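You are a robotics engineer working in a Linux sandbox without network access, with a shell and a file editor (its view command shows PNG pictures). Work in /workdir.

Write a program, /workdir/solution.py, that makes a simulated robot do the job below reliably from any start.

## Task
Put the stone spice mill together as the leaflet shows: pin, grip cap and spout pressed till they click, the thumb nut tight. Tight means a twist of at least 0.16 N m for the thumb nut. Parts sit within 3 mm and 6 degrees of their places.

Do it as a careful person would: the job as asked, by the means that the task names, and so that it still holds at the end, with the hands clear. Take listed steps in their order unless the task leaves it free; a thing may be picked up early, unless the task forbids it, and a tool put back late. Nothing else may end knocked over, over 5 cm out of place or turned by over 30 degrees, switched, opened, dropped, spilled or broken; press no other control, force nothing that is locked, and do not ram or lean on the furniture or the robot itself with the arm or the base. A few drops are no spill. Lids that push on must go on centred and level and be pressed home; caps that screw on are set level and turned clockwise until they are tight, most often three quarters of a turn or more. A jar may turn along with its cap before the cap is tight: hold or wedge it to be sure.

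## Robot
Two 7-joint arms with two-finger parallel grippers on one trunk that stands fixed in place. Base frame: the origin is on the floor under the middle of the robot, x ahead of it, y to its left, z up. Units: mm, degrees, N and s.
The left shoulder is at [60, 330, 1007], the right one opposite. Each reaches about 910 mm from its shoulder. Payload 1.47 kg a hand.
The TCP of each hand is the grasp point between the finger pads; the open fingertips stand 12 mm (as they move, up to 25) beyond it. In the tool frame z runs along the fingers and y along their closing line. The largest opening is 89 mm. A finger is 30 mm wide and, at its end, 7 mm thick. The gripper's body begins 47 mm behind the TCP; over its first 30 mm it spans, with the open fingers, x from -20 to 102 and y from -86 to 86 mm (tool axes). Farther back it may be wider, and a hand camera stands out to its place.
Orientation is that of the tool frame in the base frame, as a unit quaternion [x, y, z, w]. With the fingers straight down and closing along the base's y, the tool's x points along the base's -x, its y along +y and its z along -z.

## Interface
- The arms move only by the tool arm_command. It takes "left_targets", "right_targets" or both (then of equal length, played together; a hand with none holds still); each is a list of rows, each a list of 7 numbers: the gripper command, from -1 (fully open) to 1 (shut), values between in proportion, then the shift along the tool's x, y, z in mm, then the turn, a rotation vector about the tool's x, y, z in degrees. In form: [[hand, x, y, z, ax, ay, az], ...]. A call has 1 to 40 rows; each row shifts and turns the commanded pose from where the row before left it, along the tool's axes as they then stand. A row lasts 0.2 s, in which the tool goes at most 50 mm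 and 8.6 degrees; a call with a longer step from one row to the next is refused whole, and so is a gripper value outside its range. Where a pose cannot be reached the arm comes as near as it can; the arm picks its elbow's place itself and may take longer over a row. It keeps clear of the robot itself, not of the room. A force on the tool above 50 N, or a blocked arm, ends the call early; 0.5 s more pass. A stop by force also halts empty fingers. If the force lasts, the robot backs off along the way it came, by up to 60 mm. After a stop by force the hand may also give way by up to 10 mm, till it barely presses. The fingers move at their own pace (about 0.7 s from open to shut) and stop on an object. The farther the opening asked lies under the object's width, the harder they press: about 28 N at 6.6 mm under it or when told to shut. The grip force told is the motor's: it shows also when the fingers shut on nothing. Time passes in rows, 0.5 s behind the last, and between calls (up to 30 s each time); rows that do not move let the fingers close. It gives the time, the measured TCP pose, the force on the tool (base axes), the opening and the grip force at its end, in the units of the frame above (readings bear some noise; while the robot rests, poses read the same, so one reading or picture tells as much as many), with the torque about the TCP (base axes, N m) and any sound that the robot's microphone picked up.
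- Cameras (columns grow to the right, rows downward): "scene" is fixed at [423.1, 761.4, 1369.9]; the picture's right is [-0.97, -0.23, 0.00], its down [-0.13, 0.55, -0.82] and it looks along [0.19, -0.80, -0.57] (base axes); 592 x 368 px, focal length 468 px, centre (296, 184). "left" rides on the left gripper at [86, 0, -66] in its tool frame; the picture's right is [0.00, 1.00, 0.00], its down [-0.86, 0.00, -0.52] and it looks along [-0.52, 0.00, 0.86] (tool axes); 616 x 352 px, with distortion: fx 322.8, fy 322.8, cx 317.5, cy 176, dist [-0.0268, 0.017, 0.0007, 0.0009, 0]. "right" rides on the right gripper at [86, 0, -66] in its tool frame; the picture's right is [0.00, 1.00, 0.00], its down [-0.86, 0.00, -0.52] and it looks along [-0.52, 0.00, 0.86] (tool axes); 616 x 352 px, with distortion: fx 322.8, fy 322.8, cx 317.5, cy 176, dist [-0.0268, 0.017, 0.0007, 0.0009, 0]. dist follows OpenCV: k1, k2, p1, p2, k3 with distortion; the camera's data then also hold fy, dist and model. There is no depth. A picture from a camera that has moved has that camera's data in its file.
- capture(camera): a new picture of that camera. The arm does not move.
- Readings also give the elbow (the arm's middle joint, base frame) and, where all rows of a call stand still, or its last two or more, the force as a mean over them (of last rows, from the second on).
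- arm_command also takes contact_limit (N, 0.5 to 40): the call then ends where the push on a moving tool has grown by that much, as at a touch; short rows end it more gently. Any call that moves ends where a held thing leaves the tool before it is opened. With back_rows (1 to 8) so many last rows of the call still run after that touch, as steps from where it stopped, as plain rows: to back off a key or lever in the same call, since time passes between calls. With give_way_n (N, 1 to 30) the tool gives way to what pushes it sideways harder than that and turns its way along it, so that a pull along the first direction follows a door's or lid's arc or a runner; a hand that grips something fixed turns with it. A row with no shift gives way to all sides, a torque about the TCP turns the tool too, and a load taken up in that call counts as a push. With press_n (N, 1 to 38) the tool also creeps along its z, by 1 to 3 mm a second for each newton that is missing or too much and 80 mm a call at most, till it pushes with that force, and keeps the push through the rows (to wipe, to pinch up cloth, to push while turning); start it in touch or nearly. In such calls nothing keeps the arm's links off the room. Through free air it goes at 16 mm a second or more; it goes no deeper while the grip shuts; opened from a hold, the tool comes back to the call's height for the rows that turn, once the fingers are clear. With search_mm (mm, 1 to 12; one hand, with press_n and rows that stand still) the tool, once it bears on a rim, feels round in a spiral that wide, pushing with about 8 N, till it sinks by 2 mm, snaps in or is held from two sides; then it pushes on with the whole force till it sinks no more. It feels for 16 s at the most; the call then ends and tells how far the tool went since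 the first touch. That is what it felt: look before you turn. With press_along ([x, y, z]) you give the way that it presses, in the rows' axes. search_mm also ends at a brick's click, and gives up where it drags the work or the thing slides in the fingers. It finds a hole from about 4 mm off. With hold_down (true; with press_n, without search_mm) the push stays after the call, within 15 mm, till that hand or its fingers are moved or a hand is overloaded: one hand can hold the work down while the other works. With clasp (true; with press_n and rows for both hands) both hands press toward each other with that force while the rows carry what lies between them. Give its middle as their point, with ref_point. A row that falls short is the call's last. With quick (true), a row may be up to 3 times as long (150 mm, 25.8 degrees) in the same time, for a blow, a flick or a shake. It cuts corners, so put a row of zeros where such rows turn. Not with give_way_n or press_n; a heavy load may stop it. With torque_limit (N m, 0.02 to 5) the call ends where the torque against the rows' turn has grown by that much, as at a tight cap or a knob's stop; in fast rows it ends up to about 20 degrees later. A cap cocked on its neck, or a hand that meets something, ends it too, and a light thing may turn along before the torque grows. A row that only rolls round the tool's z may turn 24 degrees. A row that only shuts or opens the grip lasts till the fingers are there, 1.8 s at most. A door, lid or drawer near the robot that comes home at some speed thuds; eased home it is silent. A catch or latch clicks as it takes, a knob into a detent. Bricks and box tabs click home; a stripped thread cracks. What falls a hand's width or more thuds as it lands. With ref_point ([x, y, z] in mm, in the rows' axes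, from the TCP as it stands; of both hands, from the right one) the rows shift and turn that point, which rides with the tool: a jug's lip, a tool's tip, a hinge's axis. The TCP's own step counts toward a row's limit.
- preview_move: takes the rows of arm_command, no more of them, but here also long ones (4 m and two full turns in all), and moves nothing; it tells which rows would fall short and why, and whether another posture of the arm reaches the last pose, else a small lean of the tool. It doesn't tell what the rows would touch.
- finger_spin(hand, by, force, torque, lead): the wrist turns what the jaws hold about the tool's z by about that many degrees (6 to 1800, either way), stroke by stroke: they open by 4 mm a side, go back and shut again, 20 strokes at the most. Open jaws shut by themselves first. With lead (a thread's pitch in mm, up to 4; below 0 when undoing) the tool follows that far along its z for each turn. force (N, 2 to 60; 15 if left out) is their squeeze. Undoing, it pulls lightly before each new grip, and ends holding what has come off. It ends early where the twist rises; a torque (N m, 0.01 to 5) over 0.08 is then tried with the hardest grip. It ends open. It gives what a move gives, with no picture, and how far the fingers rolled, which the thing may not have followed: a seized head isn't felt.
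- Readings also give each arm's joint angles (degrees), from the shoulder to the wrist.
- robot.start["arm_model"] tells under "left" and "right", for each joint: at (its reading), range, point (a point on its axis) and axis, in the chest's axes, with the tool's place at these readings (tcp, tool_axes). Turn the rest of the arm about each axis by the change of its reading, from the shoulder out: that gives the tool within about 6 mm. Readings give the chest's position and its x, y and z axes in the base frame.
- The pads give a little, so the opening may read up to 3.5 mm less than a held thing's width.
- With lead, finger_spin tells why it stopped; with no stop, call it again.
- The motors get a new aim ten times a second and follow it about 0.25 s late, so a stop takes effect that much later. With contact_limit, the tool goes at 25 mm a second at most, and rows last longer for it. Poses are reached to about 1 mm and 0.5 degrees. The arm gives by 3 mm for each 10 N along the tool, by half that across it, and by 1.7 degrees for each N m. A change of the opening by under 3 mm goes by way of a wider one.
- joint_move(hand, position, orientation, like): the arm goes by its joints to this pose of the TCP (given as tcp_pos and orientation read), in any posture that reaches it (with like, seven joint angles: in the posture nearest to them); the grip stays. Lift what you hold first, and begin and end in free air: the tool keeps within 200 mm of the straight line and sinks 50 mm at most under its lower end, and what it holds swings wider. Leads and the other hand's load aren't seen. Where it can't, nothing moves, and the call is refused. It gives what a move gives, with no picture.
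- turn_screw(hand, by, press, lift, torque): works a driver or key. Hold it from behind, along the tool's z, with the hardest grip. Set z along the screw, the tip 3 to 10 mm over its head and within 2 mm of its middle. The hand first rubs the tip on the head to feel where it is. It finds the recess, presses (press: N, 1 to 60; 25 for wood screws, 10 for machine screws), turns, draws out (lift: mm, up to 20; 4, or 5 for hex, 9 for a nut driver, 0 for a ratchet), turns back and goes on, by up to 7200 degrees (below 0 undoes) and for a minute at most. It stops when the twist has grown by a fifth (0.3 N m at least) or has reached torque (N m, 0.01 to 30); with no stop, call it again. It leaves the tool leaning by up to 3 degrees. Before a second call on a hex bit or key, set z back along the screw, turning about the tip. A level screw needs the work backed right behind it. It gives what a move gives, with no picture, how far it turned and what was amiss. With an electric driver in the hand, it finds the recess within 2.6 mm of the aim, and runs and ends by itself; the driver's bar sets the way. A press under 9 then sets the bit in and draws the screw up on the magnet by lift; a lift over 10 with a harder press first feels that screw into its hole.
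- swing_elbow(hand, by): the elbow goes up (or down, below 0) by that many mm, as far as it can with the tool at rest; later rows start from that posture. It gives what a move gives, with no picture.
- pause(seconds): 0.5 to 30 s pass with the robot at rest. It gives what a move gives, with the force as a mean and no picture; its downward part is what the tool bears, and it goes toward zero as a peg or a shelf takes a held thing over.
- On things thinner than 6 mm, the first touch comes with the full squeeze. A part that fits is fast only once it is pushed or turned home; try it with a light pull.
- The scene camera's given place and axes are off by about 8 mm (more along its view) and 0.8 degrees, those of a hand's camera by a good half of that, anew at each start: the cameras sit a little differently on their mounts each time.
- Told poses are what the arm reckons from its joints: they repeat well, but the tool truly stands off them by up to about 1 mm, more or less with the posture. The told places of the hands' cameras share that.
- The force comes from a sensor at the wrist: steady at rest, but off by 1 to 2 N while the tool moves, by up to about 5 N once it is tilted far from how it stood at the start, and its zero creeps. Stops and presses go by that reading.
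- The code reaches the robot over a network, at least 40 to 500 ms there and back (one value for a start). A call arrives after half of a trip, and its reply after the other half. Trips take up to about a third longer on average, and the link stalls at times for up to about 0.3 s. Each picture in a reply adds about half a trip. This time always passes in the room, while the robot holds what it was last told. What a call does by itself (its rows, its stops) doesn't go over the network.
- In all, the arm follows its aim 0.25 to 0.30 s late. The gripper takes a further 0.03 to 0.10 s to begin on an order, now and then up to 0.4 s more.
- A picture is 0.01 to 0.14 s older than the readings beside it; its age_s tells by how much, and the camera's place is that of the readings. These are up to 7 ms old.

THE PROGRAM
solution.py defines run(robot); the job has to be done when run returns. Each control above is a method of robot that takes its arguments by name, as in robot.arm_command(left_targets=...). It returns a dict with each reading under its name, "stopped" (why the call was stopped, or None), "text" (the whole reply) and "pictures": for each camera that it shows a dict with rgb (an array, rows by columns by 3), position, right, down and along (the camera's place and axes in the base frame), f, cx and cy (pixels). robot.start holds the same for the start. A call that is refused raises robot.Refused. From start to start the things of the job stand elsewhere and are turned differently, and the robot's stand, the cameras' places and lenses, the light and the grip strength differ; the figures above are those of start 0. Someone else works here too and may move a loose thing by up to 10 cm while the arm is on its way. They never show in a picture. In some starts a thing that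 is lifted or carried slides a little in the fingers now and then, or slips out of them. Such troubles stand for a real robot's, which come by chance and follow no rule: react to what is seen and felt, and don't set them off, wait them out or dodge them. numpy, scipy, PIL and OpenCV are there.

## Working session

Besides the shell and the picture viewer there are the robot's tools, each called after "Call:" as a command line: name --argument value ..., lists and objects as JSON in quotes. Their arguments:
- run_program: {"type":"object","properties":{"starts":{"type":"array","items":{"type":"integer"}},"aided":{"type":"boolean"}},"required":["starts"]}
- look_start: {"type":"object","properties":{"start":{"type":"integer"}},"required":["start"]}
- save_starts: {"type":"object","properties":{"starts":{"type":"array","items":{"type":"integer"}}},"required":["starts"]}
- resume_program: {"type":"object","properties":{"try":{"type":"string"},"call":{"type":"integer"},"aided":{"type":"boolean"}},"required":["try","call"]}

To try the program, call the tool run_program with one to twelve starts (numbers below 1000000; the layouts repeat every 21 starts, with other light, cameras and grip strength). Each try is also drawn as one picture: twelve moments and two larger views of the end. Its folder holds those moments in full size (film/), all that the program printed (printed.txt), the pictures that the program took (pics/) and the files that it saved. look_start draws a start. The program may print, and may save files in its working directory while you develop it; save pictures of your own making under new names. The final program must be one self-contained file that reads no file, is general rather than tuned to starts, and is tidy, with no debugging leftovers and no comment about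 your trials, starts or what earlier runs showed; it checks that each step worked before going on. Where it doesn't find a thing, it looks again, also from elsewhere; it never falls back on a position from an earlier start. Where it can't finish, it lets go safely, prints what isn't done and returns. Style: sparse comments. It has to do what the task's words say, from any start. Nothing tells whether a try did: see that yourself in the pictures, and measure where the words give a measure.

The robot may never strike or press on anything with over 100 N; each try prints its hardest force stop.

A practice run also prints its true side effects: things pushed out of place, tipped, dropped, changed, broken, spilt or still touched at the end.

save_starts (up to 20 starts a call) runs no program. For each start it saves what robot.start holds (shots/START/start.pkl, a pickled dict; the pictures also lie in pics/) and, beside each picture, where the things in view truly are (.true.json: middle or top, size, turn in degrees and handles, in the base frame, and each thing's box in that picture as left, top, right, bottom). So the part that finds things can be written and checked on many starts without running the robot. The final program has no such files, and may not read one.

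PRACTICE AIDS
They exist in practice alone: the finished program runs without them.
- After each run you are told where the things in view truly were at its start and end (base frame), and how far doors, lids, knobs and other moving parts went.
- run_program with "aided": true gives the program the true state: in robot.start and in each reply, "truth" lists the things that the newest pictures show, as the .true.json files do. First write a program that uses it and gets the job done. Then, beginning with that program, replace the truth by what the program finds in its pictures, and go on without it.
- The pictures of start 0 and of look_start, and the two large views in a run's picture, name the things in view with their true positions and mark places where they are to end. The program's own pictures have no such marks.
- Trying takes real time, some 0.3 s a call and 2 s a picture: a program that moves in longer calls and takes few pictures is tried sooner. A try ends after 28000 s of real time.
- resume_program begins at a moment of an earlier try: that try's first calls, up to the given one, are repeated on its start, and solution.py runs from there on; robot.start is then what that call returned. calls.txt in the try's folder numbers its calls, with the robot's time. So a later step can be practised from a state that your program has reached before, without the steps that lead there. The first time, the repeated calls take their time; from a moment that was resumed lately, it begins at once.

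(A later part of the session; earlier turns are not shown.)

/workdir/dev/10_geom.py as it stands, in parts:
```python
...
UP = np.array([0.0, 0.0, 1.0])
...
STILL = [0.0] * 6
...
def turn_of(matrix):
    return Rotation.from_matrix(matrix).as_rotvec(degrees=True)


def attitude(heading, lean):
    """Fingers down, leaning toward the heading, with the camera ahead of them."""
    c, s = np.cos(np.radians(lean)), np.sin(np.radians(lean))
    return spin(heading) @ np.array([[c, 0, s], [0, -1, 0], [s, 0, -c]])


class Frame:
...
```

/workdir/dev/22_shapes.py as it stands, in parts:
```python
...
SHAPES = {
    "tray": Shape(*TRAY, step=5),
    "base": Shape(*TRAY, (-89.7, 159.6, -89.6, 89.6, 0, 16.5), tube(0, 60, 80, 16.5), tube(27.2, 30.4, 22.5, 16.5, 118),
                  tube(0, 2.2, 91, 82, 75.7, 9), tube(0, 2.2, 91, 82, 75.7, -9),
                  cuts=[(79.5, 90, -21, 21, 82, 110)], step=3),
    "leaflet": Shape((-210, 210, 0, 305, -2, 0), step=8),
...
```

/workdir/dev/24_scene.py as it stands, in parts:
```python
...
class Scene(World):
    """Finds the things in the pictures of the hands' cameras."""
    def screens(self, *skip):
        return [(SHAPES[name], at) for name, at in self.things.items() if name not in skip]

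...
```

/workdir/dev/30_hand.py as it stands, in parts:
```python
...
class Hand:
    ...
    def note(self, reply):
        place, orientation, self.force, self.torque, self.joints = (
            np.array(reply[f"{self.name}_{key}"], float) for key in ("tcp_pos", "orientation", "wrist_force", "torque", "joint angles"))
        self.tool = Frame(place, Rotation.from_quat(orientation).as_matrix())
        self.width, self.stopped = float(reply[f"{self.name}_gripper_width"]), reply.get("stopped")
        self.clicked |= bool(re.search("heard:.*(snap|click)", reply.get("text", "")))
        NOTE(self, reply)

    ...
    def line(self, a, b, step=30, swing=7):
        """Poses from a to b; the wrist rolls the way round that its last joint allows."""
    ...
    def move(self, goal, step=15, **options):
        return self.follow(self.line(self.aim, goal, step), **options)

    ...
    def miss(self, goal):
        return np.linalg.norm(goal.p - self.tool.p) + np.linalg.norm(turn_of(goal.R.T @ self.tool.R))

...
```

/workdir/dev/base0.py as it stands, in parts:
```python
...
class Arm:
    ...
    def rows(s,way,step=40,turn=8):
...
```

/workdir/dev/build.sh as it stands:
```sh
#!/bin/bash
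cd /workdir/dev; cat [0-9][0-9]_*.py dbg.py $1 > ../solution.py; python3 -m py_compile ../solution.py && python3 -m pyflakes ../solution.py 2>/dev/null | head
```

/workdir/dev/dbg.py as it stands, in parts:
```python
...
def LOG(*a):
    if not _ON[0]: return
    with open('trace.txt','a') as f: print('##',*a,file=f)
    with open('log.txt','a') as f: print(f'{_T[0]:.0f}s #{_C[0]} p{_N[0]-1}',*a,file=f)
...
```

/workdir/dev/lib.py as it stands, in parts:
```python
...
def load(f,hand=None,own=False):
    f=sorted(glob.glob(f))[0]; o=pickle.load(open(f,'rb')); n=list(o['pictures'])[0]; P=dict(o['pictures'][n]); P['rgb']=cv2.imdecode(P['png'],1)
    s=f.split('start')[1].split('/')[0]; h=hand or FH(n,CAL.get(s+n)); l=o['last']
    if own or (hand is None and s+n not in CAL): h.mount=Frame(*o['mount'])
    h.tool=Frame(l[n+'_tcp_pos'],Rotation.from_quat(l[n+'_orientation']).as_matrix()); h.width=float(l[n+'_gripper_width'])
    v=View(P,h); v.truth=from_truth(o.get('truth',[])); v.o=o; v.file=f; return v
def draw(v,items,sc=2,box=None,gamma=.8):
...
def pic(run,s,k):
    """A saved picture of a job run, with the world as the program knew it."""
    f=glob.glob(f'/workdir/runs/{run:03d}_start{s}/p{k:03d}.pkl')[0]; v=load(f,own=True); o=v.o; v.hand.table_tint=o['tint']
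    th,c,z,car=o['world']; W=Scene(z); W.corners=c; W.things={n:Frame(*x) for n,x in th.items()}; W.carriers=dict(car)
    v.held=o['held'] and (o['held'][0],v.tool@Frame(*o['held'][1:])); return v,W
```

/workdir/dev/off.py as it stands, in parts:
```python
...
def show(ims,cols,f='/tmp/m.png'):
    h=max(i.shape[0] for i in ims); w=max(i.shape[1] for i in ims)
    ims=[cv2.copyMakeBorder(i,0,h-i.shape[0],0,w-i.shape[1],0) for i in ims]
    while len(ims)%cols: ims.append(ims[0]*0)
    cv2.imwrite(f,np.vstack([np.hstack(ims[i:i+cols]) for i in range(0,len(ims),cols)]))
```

```bash
cd /workdir/runs; for s in 0 5 9 19; do echo start $s; for h in l r; do grep -E "^#[0-9]+ [0-9.]+ $h " 012_start$s/trace.txt | awk 'NR<=8 || NR%14==0' | sed -E 's/\{[^}]*\}//; s/ miss.* q\[/ q[/; s/\] \[.*/]/' | cut -c1-110 | awk 'NR==1||NR==2||NR>=5' | head -12; done; done; cd ../dev; python3 -c "
import pickle,glob
o=pickle.load(open(glob.glob('../shots/0/start.pkl')[0],'rb')); print(o['arm_model']['right']['range'], o['arm_model']['left']['range'])"
```

```text
start 0
#1 7.6 l n34  p[ 400.2  199.9 1049.5] hd0 ln31 q[-6, -51, 28, 151, 16, 46, 10]
#3 11.3 l n9  p[ 600.6  219.9 1049.8] hd-0 ln31 q[-24, -8, 36, 122, -3, 34, 15]
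#9 21.5 l n8  p[ 780.   180.1 1049.8] hd0 ln31 q[-10, 35, 35, 72, -35, 51, 30]
#11 27.0 l n17  p[ 350.   399.6 1029.9] hd-0 ln10 q[-33, -46, 13, 146, 14, 71, -27]
#35 121.9 l n19  p[595.4 203.6 787.6] hd-15 ln21 q[-12, 25, 22, 127, -36, 11, 26]
#37 125.8 l n10  p[596.7 203.  760.7] hd-15 ln21 q[-7, 29, 16, 126, -40, 7, 29]
#45 150.4 l n14  p[670.  266.3 868.4] hd-63 ln14 q[-38, 40, 50, 97, -23, 50, -47]
#65 206.0 l n10  p[ 578.   120.5 1029.2] hd-16 ln31 q[-28, -7, 49, 124, 3, 29, 5]
#83 260.0 l n7  p[703.8  79.9 943.1] hd-0 ln7 q[4, 46, 33, 62, -27, 72, 34]
#101 304.1 l n8  p[671.8 259.3 764.4] hd-1 ln7 q[-15, 42, 25, 98, -27, 38, 24]
#117 351.2 l n3  p[702.5  80.  943.9] hd-0 ln7 q[6, 44, 27, 62, -23, 71, 31]
#135 402.4 l n21  p[701.5  79.6 894.4] hd-0 ln7 q[8, 45, 23, 68, -21, 64, 32]
#12 35.0 r n34  p[ 400.  -199.8 1049.5] hd0 ln31 q[20, -45, 6, 151, -12, 46, 32]
#14 38.6 r n9  p[ 600.5 -219.6 1049.4] hd0 ln31 q[15, -6, -2, 122, -12, 35, 21]
#20 48.9 r n8  p[ 780.5 -179.2 1050.6] hd0 ln31 q[14, 31, -1, 73, -9, 46, 18]
#22 54.2 r n17  p[ 350.1 -399.1 1029.9] hd0 ln10 q[3, -46, -13, 146, -9, 70, -5]
#23 83.0 r n21  p[ 791.8 -213.2  853.3] hd15 ln21 q[11, 47, -4, 74, 8, 38, -11]
#25 88.4 r n17  p[ 790.2 -213.9  793.4] hd15 ln21 q[12, 52, -5, 76, 11, 32, -13]
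#32 110.2 r n8  p[703.2  79.  917.7] hd30 ln21 q[34, 48, -3, 62, 1, 49, 3]
start 5
#1 7.5 l n34  p[ 399.7  199.7 1049.4] hd0 ln31 q[-3, -50, 26, 151, 13, 46, 12]
#3 10.6 l n9  p[ 600.1  220.4 1049.7] hd0 ln31 q[-20, -8, 32, 122, -5, 34, 16]
#9 19.2 l n8  p[ 780.3  179.7 1049.9] hd0 ln31 q[-6, 34, 29, 72, -30, 50, 29]
#11 23.9 l n17  p[ 349.8  399.8 1029.9] hd-0 ln10 q[-29, -46, 10, 146, 11, 70, -24]
#37 116.7 l n18  p[551.3 248.2 788.2] hd-15 ln21 q[-12, 17, 18, 140, -18, 3, 7]
#39 120.1 l n10  p[552.3 247.3 760.7] hd-15 ln21 q[-5, 22, 10, 139, -21, -1, 10]
#47 143.5 l n17  p[714.  268.8 868.4] hd-78 ln14 q[-30, 49, 46, 78, -23, 61, -63]
#69 196.4 l n22  p[714.5  96.8 945. ] hd1 ln6 q[3, 48, 33, 57, -28, 75, 33]
#103 290.6 l n7  p[713.2  97.2 945.1] hd-14 ln15 q[-3, 39, 34, 76, -27, 56, 20]
#119 348.0 l n16  p[713.2  98.1 911.8] hd-49 ln6 q[-1, 50, 36, 61, -26, 71, -19]
#133 399.9 l n16  p[713.3  97.9 914.2] hd-50 ln6 q[-1, 50, 36, 61, -26, 71, -19]
#147 454.0 l n16  p[713.7  97.3 913.7] hd-50 ln6 q[2, 49, 31, 61, -21, 70, -22]
#12 31.8 r n34  p[ 400.1 -199.2 1050.1] hd0 ln31 q[21, -45, 5, 151, -13, 46, 33]
#14 34.9 r n9  p[ 600.6 -219.3 1049.7] hd0 ln31 q[16, -6, -3, 122, -13, 34, 22]
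#20 43.5 r n8  p[ 780.7 -179.2 1050.6] hd0 ln31 q[15, 31, -2, 73, -8, 46, 17]
#22 48.1 r n17  p[ 350.5 -398.9 1030.3] hd0 ln10 q[3, -46, -14, 146, -9, 70, -5]
#23 79.7 r n22  p[ 809.8 -214.5  852.9] hd15 ln28 q[11, 47, -3, 77, 11, 28, -14]
#25 84.4 r n17  p[ 811.  -214.4  792.8] hd15 ln28 q[11, 54, -3, 76, 14, 23, -17]
#33 103.3 r n5  p[712.   96.6 870.1] hd31 ln28 q[36, 50, -3, 69, 2, 32, 1]
#179 605.4 r n22  p[ 677.4 -218.8  791.4] hd60 ln28 q[-48, 62, 62, 103, -48, 34, -31]
#222 716.4 r n5  p[717.3 -19.2 834. ] hd76 ln21 q[-8, 64, 52, 66, -33, 54, -42]
#260 846.5 r n11  p[ 790.1   -5.7 1029.2] hd24 ln31 q[7, 57, 46, 43, -44, 60, 14]
#311 1030.2 r n17  p[ 351.5 -401.7 1028.6] hd0 ln10 q[-50, -50, 24, 145, 25, 75, -38]
#372 1241.0 r n14  p[ 702.6 -161.1 1028.9] hd15 ln31 q[-116, -27, 121, 97, 36, 40, -22]
start 9
#1 7.5 l n34  p[ 399.5  199.7 1049.6] hd0 ln31 q[8, -47, 16, 152, 0, 45, 22]
#3 10.3 l n9  p[ 599.9  220.  1049.7] hd0 ln31 q[-2, -7, 15, 122, -9, 34, 19]
#9 18.3 l n8  p[ 780.5  179.9 1050.4] hd0 ln31 q[4, 32, 14, 72, -20, 48, 23]
#11 22.7 l n17  p[ 349.6  398.9 1029.8] hd0 ln10 q[-12, -45, -2, 146, 1, 69, -14]
#34 109.0 l n22  p[565.3 209.5 788.4] hd-60 ln21 q[9, 20, 2, 127, 41, 23, -85]
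#36 112.1 l n10  p[567.3 208.8 761.4] hd-60 ln21 q[8, 25, 4, 126, 44, 20, -89]
#44 133.8 l n15  p[679.3 278.4 869. ] hd-70 ln14 q[-1, 31, 2, 93, 15, 52, -78]
#66 185.8 l n21  p[685.3  94.3 908.5] hd1 ln6 q[22, 38, -1, 75, -2, 62, 23]
#82 230.8 l n6  p[685.1  93.5 989.8] hd1 ln6 q[22, 36, 0, 64, -2, 74, 23]
#100 274.3 l n21  p[685.1  93.4 907.2] hd0 ln7 q[21, 38, 1, 75, -3, 61, 23]
#116 315.6 l n3  p[669.  271.3 786.7] hd1 ln7 q[7, 36, -2, 101, 0, 37, 6]
#133 358.8 l n7  p[685.9  93.8 943.2] hd0 ln7 q[21, 36, 1, 71, -4, 66, 23]
#12 30.6 r n34  p[ 399.8 -200.1 1050.1] hd0 ln31 q[20, -45, 6, 152, -12, 46, 32]
#14 33.4 r n9  p[ 600.4 -219.6 1049.5] hd0 ln31 q[14, -6, -1, 122, -12, 34, 22]
#20 41.3 r n8  p[ 780.3 -179.2 1050.5] hd0 ln31 q[14, 31, -1, 73, -9, 46, 18]
#22 45.8 r n17  p[ 350.1 -399.2 1030.7] hd0 ln10 q[2, -46, -12, 146, -8, 70, -6]
#23 76.7 r n21  p[ 789.1 -232.4  853.4] hd15 ln21 q[10, 46, -4, 76, 9, 38, -13]
#25 81.2 r n17  p[ 791.8 -232.9  793.9] hd15 ln21 q[9, 52, -3, 76, 9, 32, -14]
#33 103.8 r n21  p[ 351.6 -400.  1032. ] hd0 ln10 q[12, -48, -20, 145, -15, 71, 1]
start 19
#1 7.4 l n34  p[ 400.   200.6 1049.6] hd0 ln31 q[-2, -50, 24, 152, 11, 46, 14]
#3 10.2 l n9  p[ 600.9  220.5 1049.5] hd-0 ln31 q[-18, -7, 30, 122, -6, 34, 17]
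#9 17.2 l n8  p[ 780.5  180.7 1050. ] hd0 ln31 q[-5, 33, 27, 72, -29, 50, 28]
#11 21.4 l n17  p[ 349.5  399.7 1030.3] hd-0 ln10 q[-26, -45, 8, 146, 10, 70, -23]
#37 105.6 l n19  p[566.3 191.7 790.4] hd-15 ln21 q[-7, 21, 18, 133, -32, 7, 25]
#39 108.4 l n10  p[566.6 190.5 762.6] hd-15 ln21 q[0, 25, 11, 132, -36, 3, 29]
#47 130.2 l n14  p[714.1 225.3 868.9] hd-79 ln14 q[-24, 49, 44, 77, -21, 61, -62]
#70 172.7 l n5  p[593.  297.  786.9] hd-21 ln6 q[-28, 28, 32, 119, -22, 32, -3]
#87 220.0 l n17  p[692.3  26.8 894.4] hd-2 ln6 q[10, 50, 29, 60, -26, 69, 36]
#104 263.4 l n17  p[693.7  26.8 893. ] hd-2 ln8 q[11, 49, 27, 62, -26, 66, 36]
#121 307.3 l n10  p[558.4 181.9 763.4] hd-2 ln7 q[-3, 26, 20, 123, -23, 27, 32]
#138 362.4 l n17  p[695.1  28.5 891.3] hd-4 ln7 q[12, 49, 23, 62, -20, 66, 31]
#12 29.1 r n34  p[ 400.2 -200.3 1050.1] hd-0 ln31 q[24, -45, 3, 151, -16, 47, 35]
#14 31.7 r n9  p[ 600.5 -219.4 1049.6] hd-0 ln31 q[20, -6, -6, 122, -14, 34, 22]
#20 38.7 r n8  p[ 780.1 -179.2 1050.4] hd0 ln31 q[19, 31, -8, 73, -4, 46, 15]
#22 42.9 r n17  p[ 350.5 -399.5 1030.2] hd0 ln10 q[7, -47, -16, 146, -12, 70, -2]
#23 71.7 r n20  p[ 767.5 -286.2  854.1] hd0 ln21 q[13, 41, -12, 86, 11, 34, -2]
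#25 75.9 r n17  p[ 768.3 -286.3  793.9] hd0 ln21 q[12, 46, -10, 87, 12, 27, -3]
#33 93.2 r n5  p[693.4  28.5 871.3] hd28 ln21 q[33, 42, -4, 79, 3, 38, 0]
#220 563.1 r n5  p[ 883.  -274.   785.1] hd15 ln35 q[14, 72, -22, 50, 47, 30, -37]
#317 884.8 r n12  p[ 786.8 -199.4  771.2] hd15 ln21 q[154, -75, -117, 71, -76, 52, 27]
#337 931.9 r n27  p[ 563.8   84.9 1059.5] hd37 ln13 q[176, -54, -92, 69, -62, 89, 29]
#351 946.3 r n3  p[ 570.4  101.  1009.8] hd38 ln14 q[176, -58, -94, 72, -65, 83, 31]
[[-175.0, 175.0], [-116.0, 118.0], [-175.0, 175.0], [-3.0, 181.0], [-175.0, 175.0], [-95.0, 178.0], [-175.0, 175.0]] [[-175.0, 175.0], [-116.0, 118.0], [-175.0, 175.0], [-3.0, 181.0], [-175.0, 175.0], [-95.0, 178.0], [-175.0, 175.0]]
```

```bash
cd /workdir/dev; export OMP_NUM_THREADS=1; python3 -c "
from lib import *
ims=[]
for s,k in ((19,68),(19,69),(19,71),(19,72),(5,49),(5,50)):
    v,W=pic(12,s,k)
    if v.held: v.screens.append((SHAPES[v.held[0]],v.held[1]))
    ims.append(draw(v,[(SHAPES['base'],W.things['base'],W.screens('base'))],sc=1))
show(ims,2)"
```

```text
(no output)
```

View /tmp/m.png

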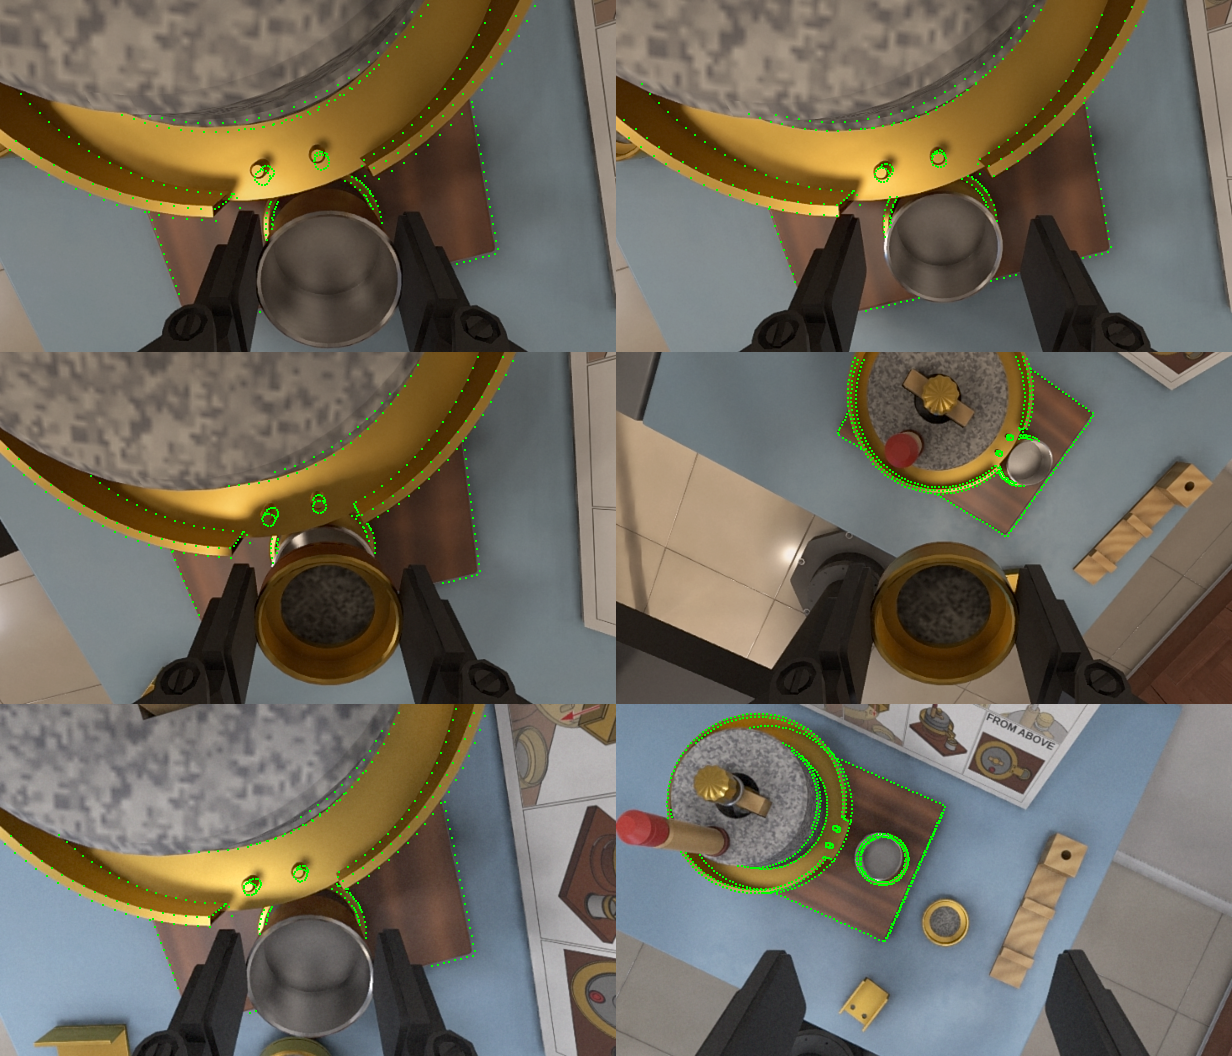

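```bash
cd /workdir/dev; cat > ex6.py <<'E'

def run(robot):
    W=Scene(730); H=[Hand(robot,n,W) for n in ('left','right')]
    for h in H:
        g=Frame([350,h.side*400,1030],attitude(0,10))
        r=robot.joint_move(hand=h.name,position=g.p.tolist(),orientation=Rotation.from_matrix(g.R).as_quat().tolist(),like=[14*h.side,-46,0,146,0,70,14*h.side])
        h.note(r); LOG('jm',h.tool.p-g.p,h.miss(g),h.joints,r['text'][-200:].replace('\n',' ')); h.aim=h.tool
    h=H[0]; base=Frame([650,200,980],attitude(-20,20)); h.move(base,40,rest=2)
    rng=np.random.default_rng(1)
    def raw(g,**o):
        a=h.aim; rows=[]; 
        for t in h.line(a,g,15):
            rows.append([-1.,*(a.R.T@(t.p-a.p)),*turn_of(a.R.T@t.R)]); a=t
        h.note(robot.arm_command(left_targets=[list(map(float,r)) for r in rows+[[-1]+STILL]*2],**o)); h.aim=g
        return (h.tool.p-g.p).round(1),turn_of(h.tool.R@g.R.T).round(2)
    for sync in (0,1):
      for size in (1,40):
        for k in range(9):
            if sync: h.aim=h.tool
            LOG('sync',sync,'size',size,*raw(base+size*(-1)**k*np.array([.3,.3,.8])))
    for k in range(6):
        h.aim=h.tool; LOG('contact',*raw(base+20*(-1)**k*UP,contact_limit=5))
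E
./build.sh ex6.py
```

```text
(no output)
```

Call:
run_program --starts '[5]'

```text
start 5: the program ran to its end; ended at 92 s after 45 calls; force stops 0; side effects: none; picture: runs/016_start5/film.png
truly, at the start (base frame, mm): spice mill base middle [714.0, 62.0, 782.0], turned -89.0 degrees; top millstone middle [757.0, 280.0, 778.0], turned -77.0 degrees; brass spacer middle [551.0, 249.0, 738.0], turned -170.0 degrees; drive bar middle [553.0, 137.0, 740.0], turned -45.0 degrees; steel washer middle [743.0, -217.0, 745.0], turned -89.0 degrees; leather washer middle [678.0, -219.0, 745.0], turned -89.0 degrees; mill grip middle [606.0, 291.0, 757.0], turned 33.0 degrees; flour cup middle [786.0, -128.0, 748.0], turned -123.0 degrees; flour sieve middle [680.0, -121.0, 740.0], turned 53.0 degrees; pivot pin middle [813.0, -215.0, 773.0], turned -179.0 degrees; thumb nut middle [544.0, 1.0, 739.0], turned -26.0 degrees; grip cap middle [537.0, 304.0, 739.0], turned -24.0 degrees; flour spout middle [547.0, -75.0, 739.0], turned -12.0 degrees; kulfi stick middle [556.0, 464.0, 798.0], turned -90.0 degrees; kulfi stick middle [556.0, 500.0, 798.0], turned -90.0 degrees; parts rest middle [738.0, -217.0, 743.0], turned -179.0 degrees
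truly, at the end (base frame, mm): spice mill base middle [714.0, 62.0, 782.0], turned -89.0 degrees; top millstone middle [757.0, 280.0, 778.0], turned -77.0 degrees; brass spacer middle [551.0, 249.0, 738.0], turned -170.0 degrees; drive bar middle [553.0, 137.0, 740.0], turned -45.0 degrees; steel washer middle [743.0, -217.0, 745.0], turned -89.0 degrees; leather washer middle [678.0, -219.0, 745.0], turned -89.0 degrees; mill grip middle [606.0, 291.0, 757.0], turned 33.0 degrees; flour cup middle [786.0, -128.0, 748.0], turned -123.0 degrees; flour sieve middle [680.0, -121.0, 740.0], turned 53.0 degrees; pivot pin middle [813.0, -215.0, 773.0], turned -179.0 degrees; thumb nut middle [544.0, 1.0, 739.0], turned -26.0 degrees; grip cap middle [537.0, 304.0, 739.0], turned -24.0 degrees; flour spout middle [547.0, -75.0, 739.0], turned -12.0 degrees; kulfi stick middle [556.0, 464.0, 798.0], turned -90.0 degrees; spice mill leaflet middle [944.0, 57.0, 863.0], turned -90.0 degrees; green mould lid middle [665.0, 475.0, 739.0], turned 180.0 degrees
```

```bash
cd /workdir/runs/016_start5; cat log.txt | cut -c1-330
```

```text
4s #0 p-1 jm [ 0.1 -0.5 -0.1] 0.6353196069154886 [  5.9 -46.8 -15.6 145.9 -11.   70.   -3.1] t_joint angles: [82.8, -23.0, -51.5, 124.3, -18.8, 71.5, -140.2] right_elbow: [89.9, -419.0, 1289.9] chest position: [0.2, -0.1, 1007.0] chest axes: [[1.0, 0.0, 0.0], [0.0, 1.0, 0.0], [0.0, 0.0, 1.0]]
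7s #0 p-1 jm [-0.7  0.1  0. ] 1.0196403367044664 [-12.7 -45.1  -2.1 146.4   1.1  68.8 -14.5] ht_joint angles: [-12.7, -45.1, -2.1, 146.4, 1.1, 68.8, -14.5] right_elbow: [-107.1, -294.2, 1250.9] chest position: [0.2, -0.1, 1007.0] chest axes: [[1.0, 0.0, 0.0], [0.0, 1.0, 0.0], [0.0, 0.0, 1.0]]
12s #1 p-1 sync 0 size 1 [0.2 0.5 0.3] [-0.08 -0.21  0.35]
13s #1 p-1 sync 0 size 1 [0.6 1.2 0.7] [-0.08 -0.21  0.35]
15s #1 p-1 sync 0 size 1 [0.3 0.3 0.2] [-0.08 -0.21  0.35]
16s #1 p-1 sync 0 size 1 [0.7 1.3 0.7] [-0.08 -0.21  0.35]
18s #1 p-1 sync 0 size 1 [-0.4  1.2  0. ] [-0.08 -0.21  0.35]
19s #1 p-1 sync 0 size 1 [-0.1  0.7  0.5] [-0.08 -0.21  0.35]
21s #1 p-1 sync 0 size 1 [ 0.1  0.8 -0.3] [-0.08 -0.21  0.35]
22s #1 p-1 sync 0 size 1 [-0.1  0.8  0.1] [-0.08 -0.21  0.35]
23s #1 p-1 sync 0 size 1 [0.5 0.8 0.1] [-0.08 -0.21  0.35]
25s #1 p-1 sync 0 size 40 [-0.2  1.4 -0.4] [-0.08 -0.21  0.35]
28s #1 p-1 sync 0 size 40 [-0.4  1.3  0.3] [-0.08 -0.21  0.35]
30s #1 p-1 sync 0 size 40 [0.  0.8 0.1] [-0.08 -0.21  0.35]
32s #1 p-1 sync 0 size 40 [-0.2  1.   0.6] [-0.08 -0.21  0.35]
34s #1 p-1 sync 0 size 40 [-0.1  1.1 -0.2] [-0.08 -0.21  0.35]
36s #1 p-1 sync 0 size 40 [0.  0.9 0.5] [-0.08 -0.21  0.35]
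39s #1 p-1 sync 0 size 40 [0.  1.8 0.5] [-0.08 -0.21  0.35]
41s #1 p-1 sync 0 size 40 [-0.1  1.3  0.6] [-0.08 -0.21  0.35]
43s #1 p-1 sync 0 size 40 [0.  0.8 0.5] [-0.08 -0.21  0.35]
45s #1 p-1 sync 1 size 1 [-0.2  0.3 -0.4] [ 0.1   0.33 -0.11]
46s #1 p-1 sync 1 size 1 [-0.6  0.3  0.1] [-0.1  -0.23 -0.25]
48s #1 p-1 sync 1 size 1 [ 0.7 -0.5 -0.2] [ 0.42 -0.07  0.31]
49s #1 p-1 sync 1 size 1 [0.3 0.1 0.6] [-0.39  0.19 -0.19]
51s #1 p-1 sync 1 size 1 [-1.   0.2 -0.1] [-0.1  -0.23 -0.25]
52s #1 p-1 sync 1 size 1 [ 0.1  0.1 -0.1] [0.17 0.45 0.25]
54s #1 p-1 sync 1 size 1 [ 0.6 -0.2 -0.3] [-0.12 -0.34 -0.24]
55s #1 p-1 sync 1 size 1 [-0.3  0.5  0.2] [ 0.42 -0.07  0.31]
56s #1 p-1 sync 1 size 1 [ 0.1 -0.1  0.3] [-0.3   0.17 -0.06]
58s #1 p-1 sync 1 size 40 [ 0.  -0.1 -0.5] [-0.3   0.17 -0.06]
60s #1 p-1 sync 1 size 40 [ 0.5  0.1 -0.4] [ 0.02 -0.11 -0.1 ]
63s #1 p-1 sync 1 size 40 [ 0.4 -0.5  0.4] [ 0.02 -0.11 -0.1 ]
65s #1 p-1 sync 1 size 40 [-1.1  0.2 -0.7] [ 0.07 -0.01  0.36]
67s #1 p-1 sync 1 size 40 [ 0.9 -0.2  0.6] [ 0.13 -0.15 -0.1 ]
69s #1 p-1 sync 1 size 40 [-0.6  0.1 -0.2] [-0.13  0.37 -0.15]
72s #1 p-1 sync 1 size 40 [-0.2  0.5  0. ] [ 0.18 -0.14  0.27]
74s #1 p-1 sync 1 size 40 [ 0.4 -0.7  0. ] [ 0.14 -0.16 -0.21]
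76s #1 p-1 sync 1 size 40 [-0.2  0.7 -0.3] [-0.09  0.27  0.22]
78s #1 p-1 contact [ 0.  -0.2  0.6] [-0.15  0.14 -0.26]
81s #1 p-1 contact [0.3 0.2 0. ] [ 0.16 -0.25  0.28]
84s #1 p-1 contact [ 0.1  0.4 -0.1] [ 0.13 -0.27 -0.21]
87s #1 p-1 contact [ 0.2 -0.8  0. ] [-0.17  0.15 -0.15]
89s #1 p-1 contact [-0.2  0.4 -0.3] [-0.13  0.16  0.34]
92s #1 p-1 contact [-0.4 -0.2  0.3] [ 0.16 -0.16 -0.32]
```

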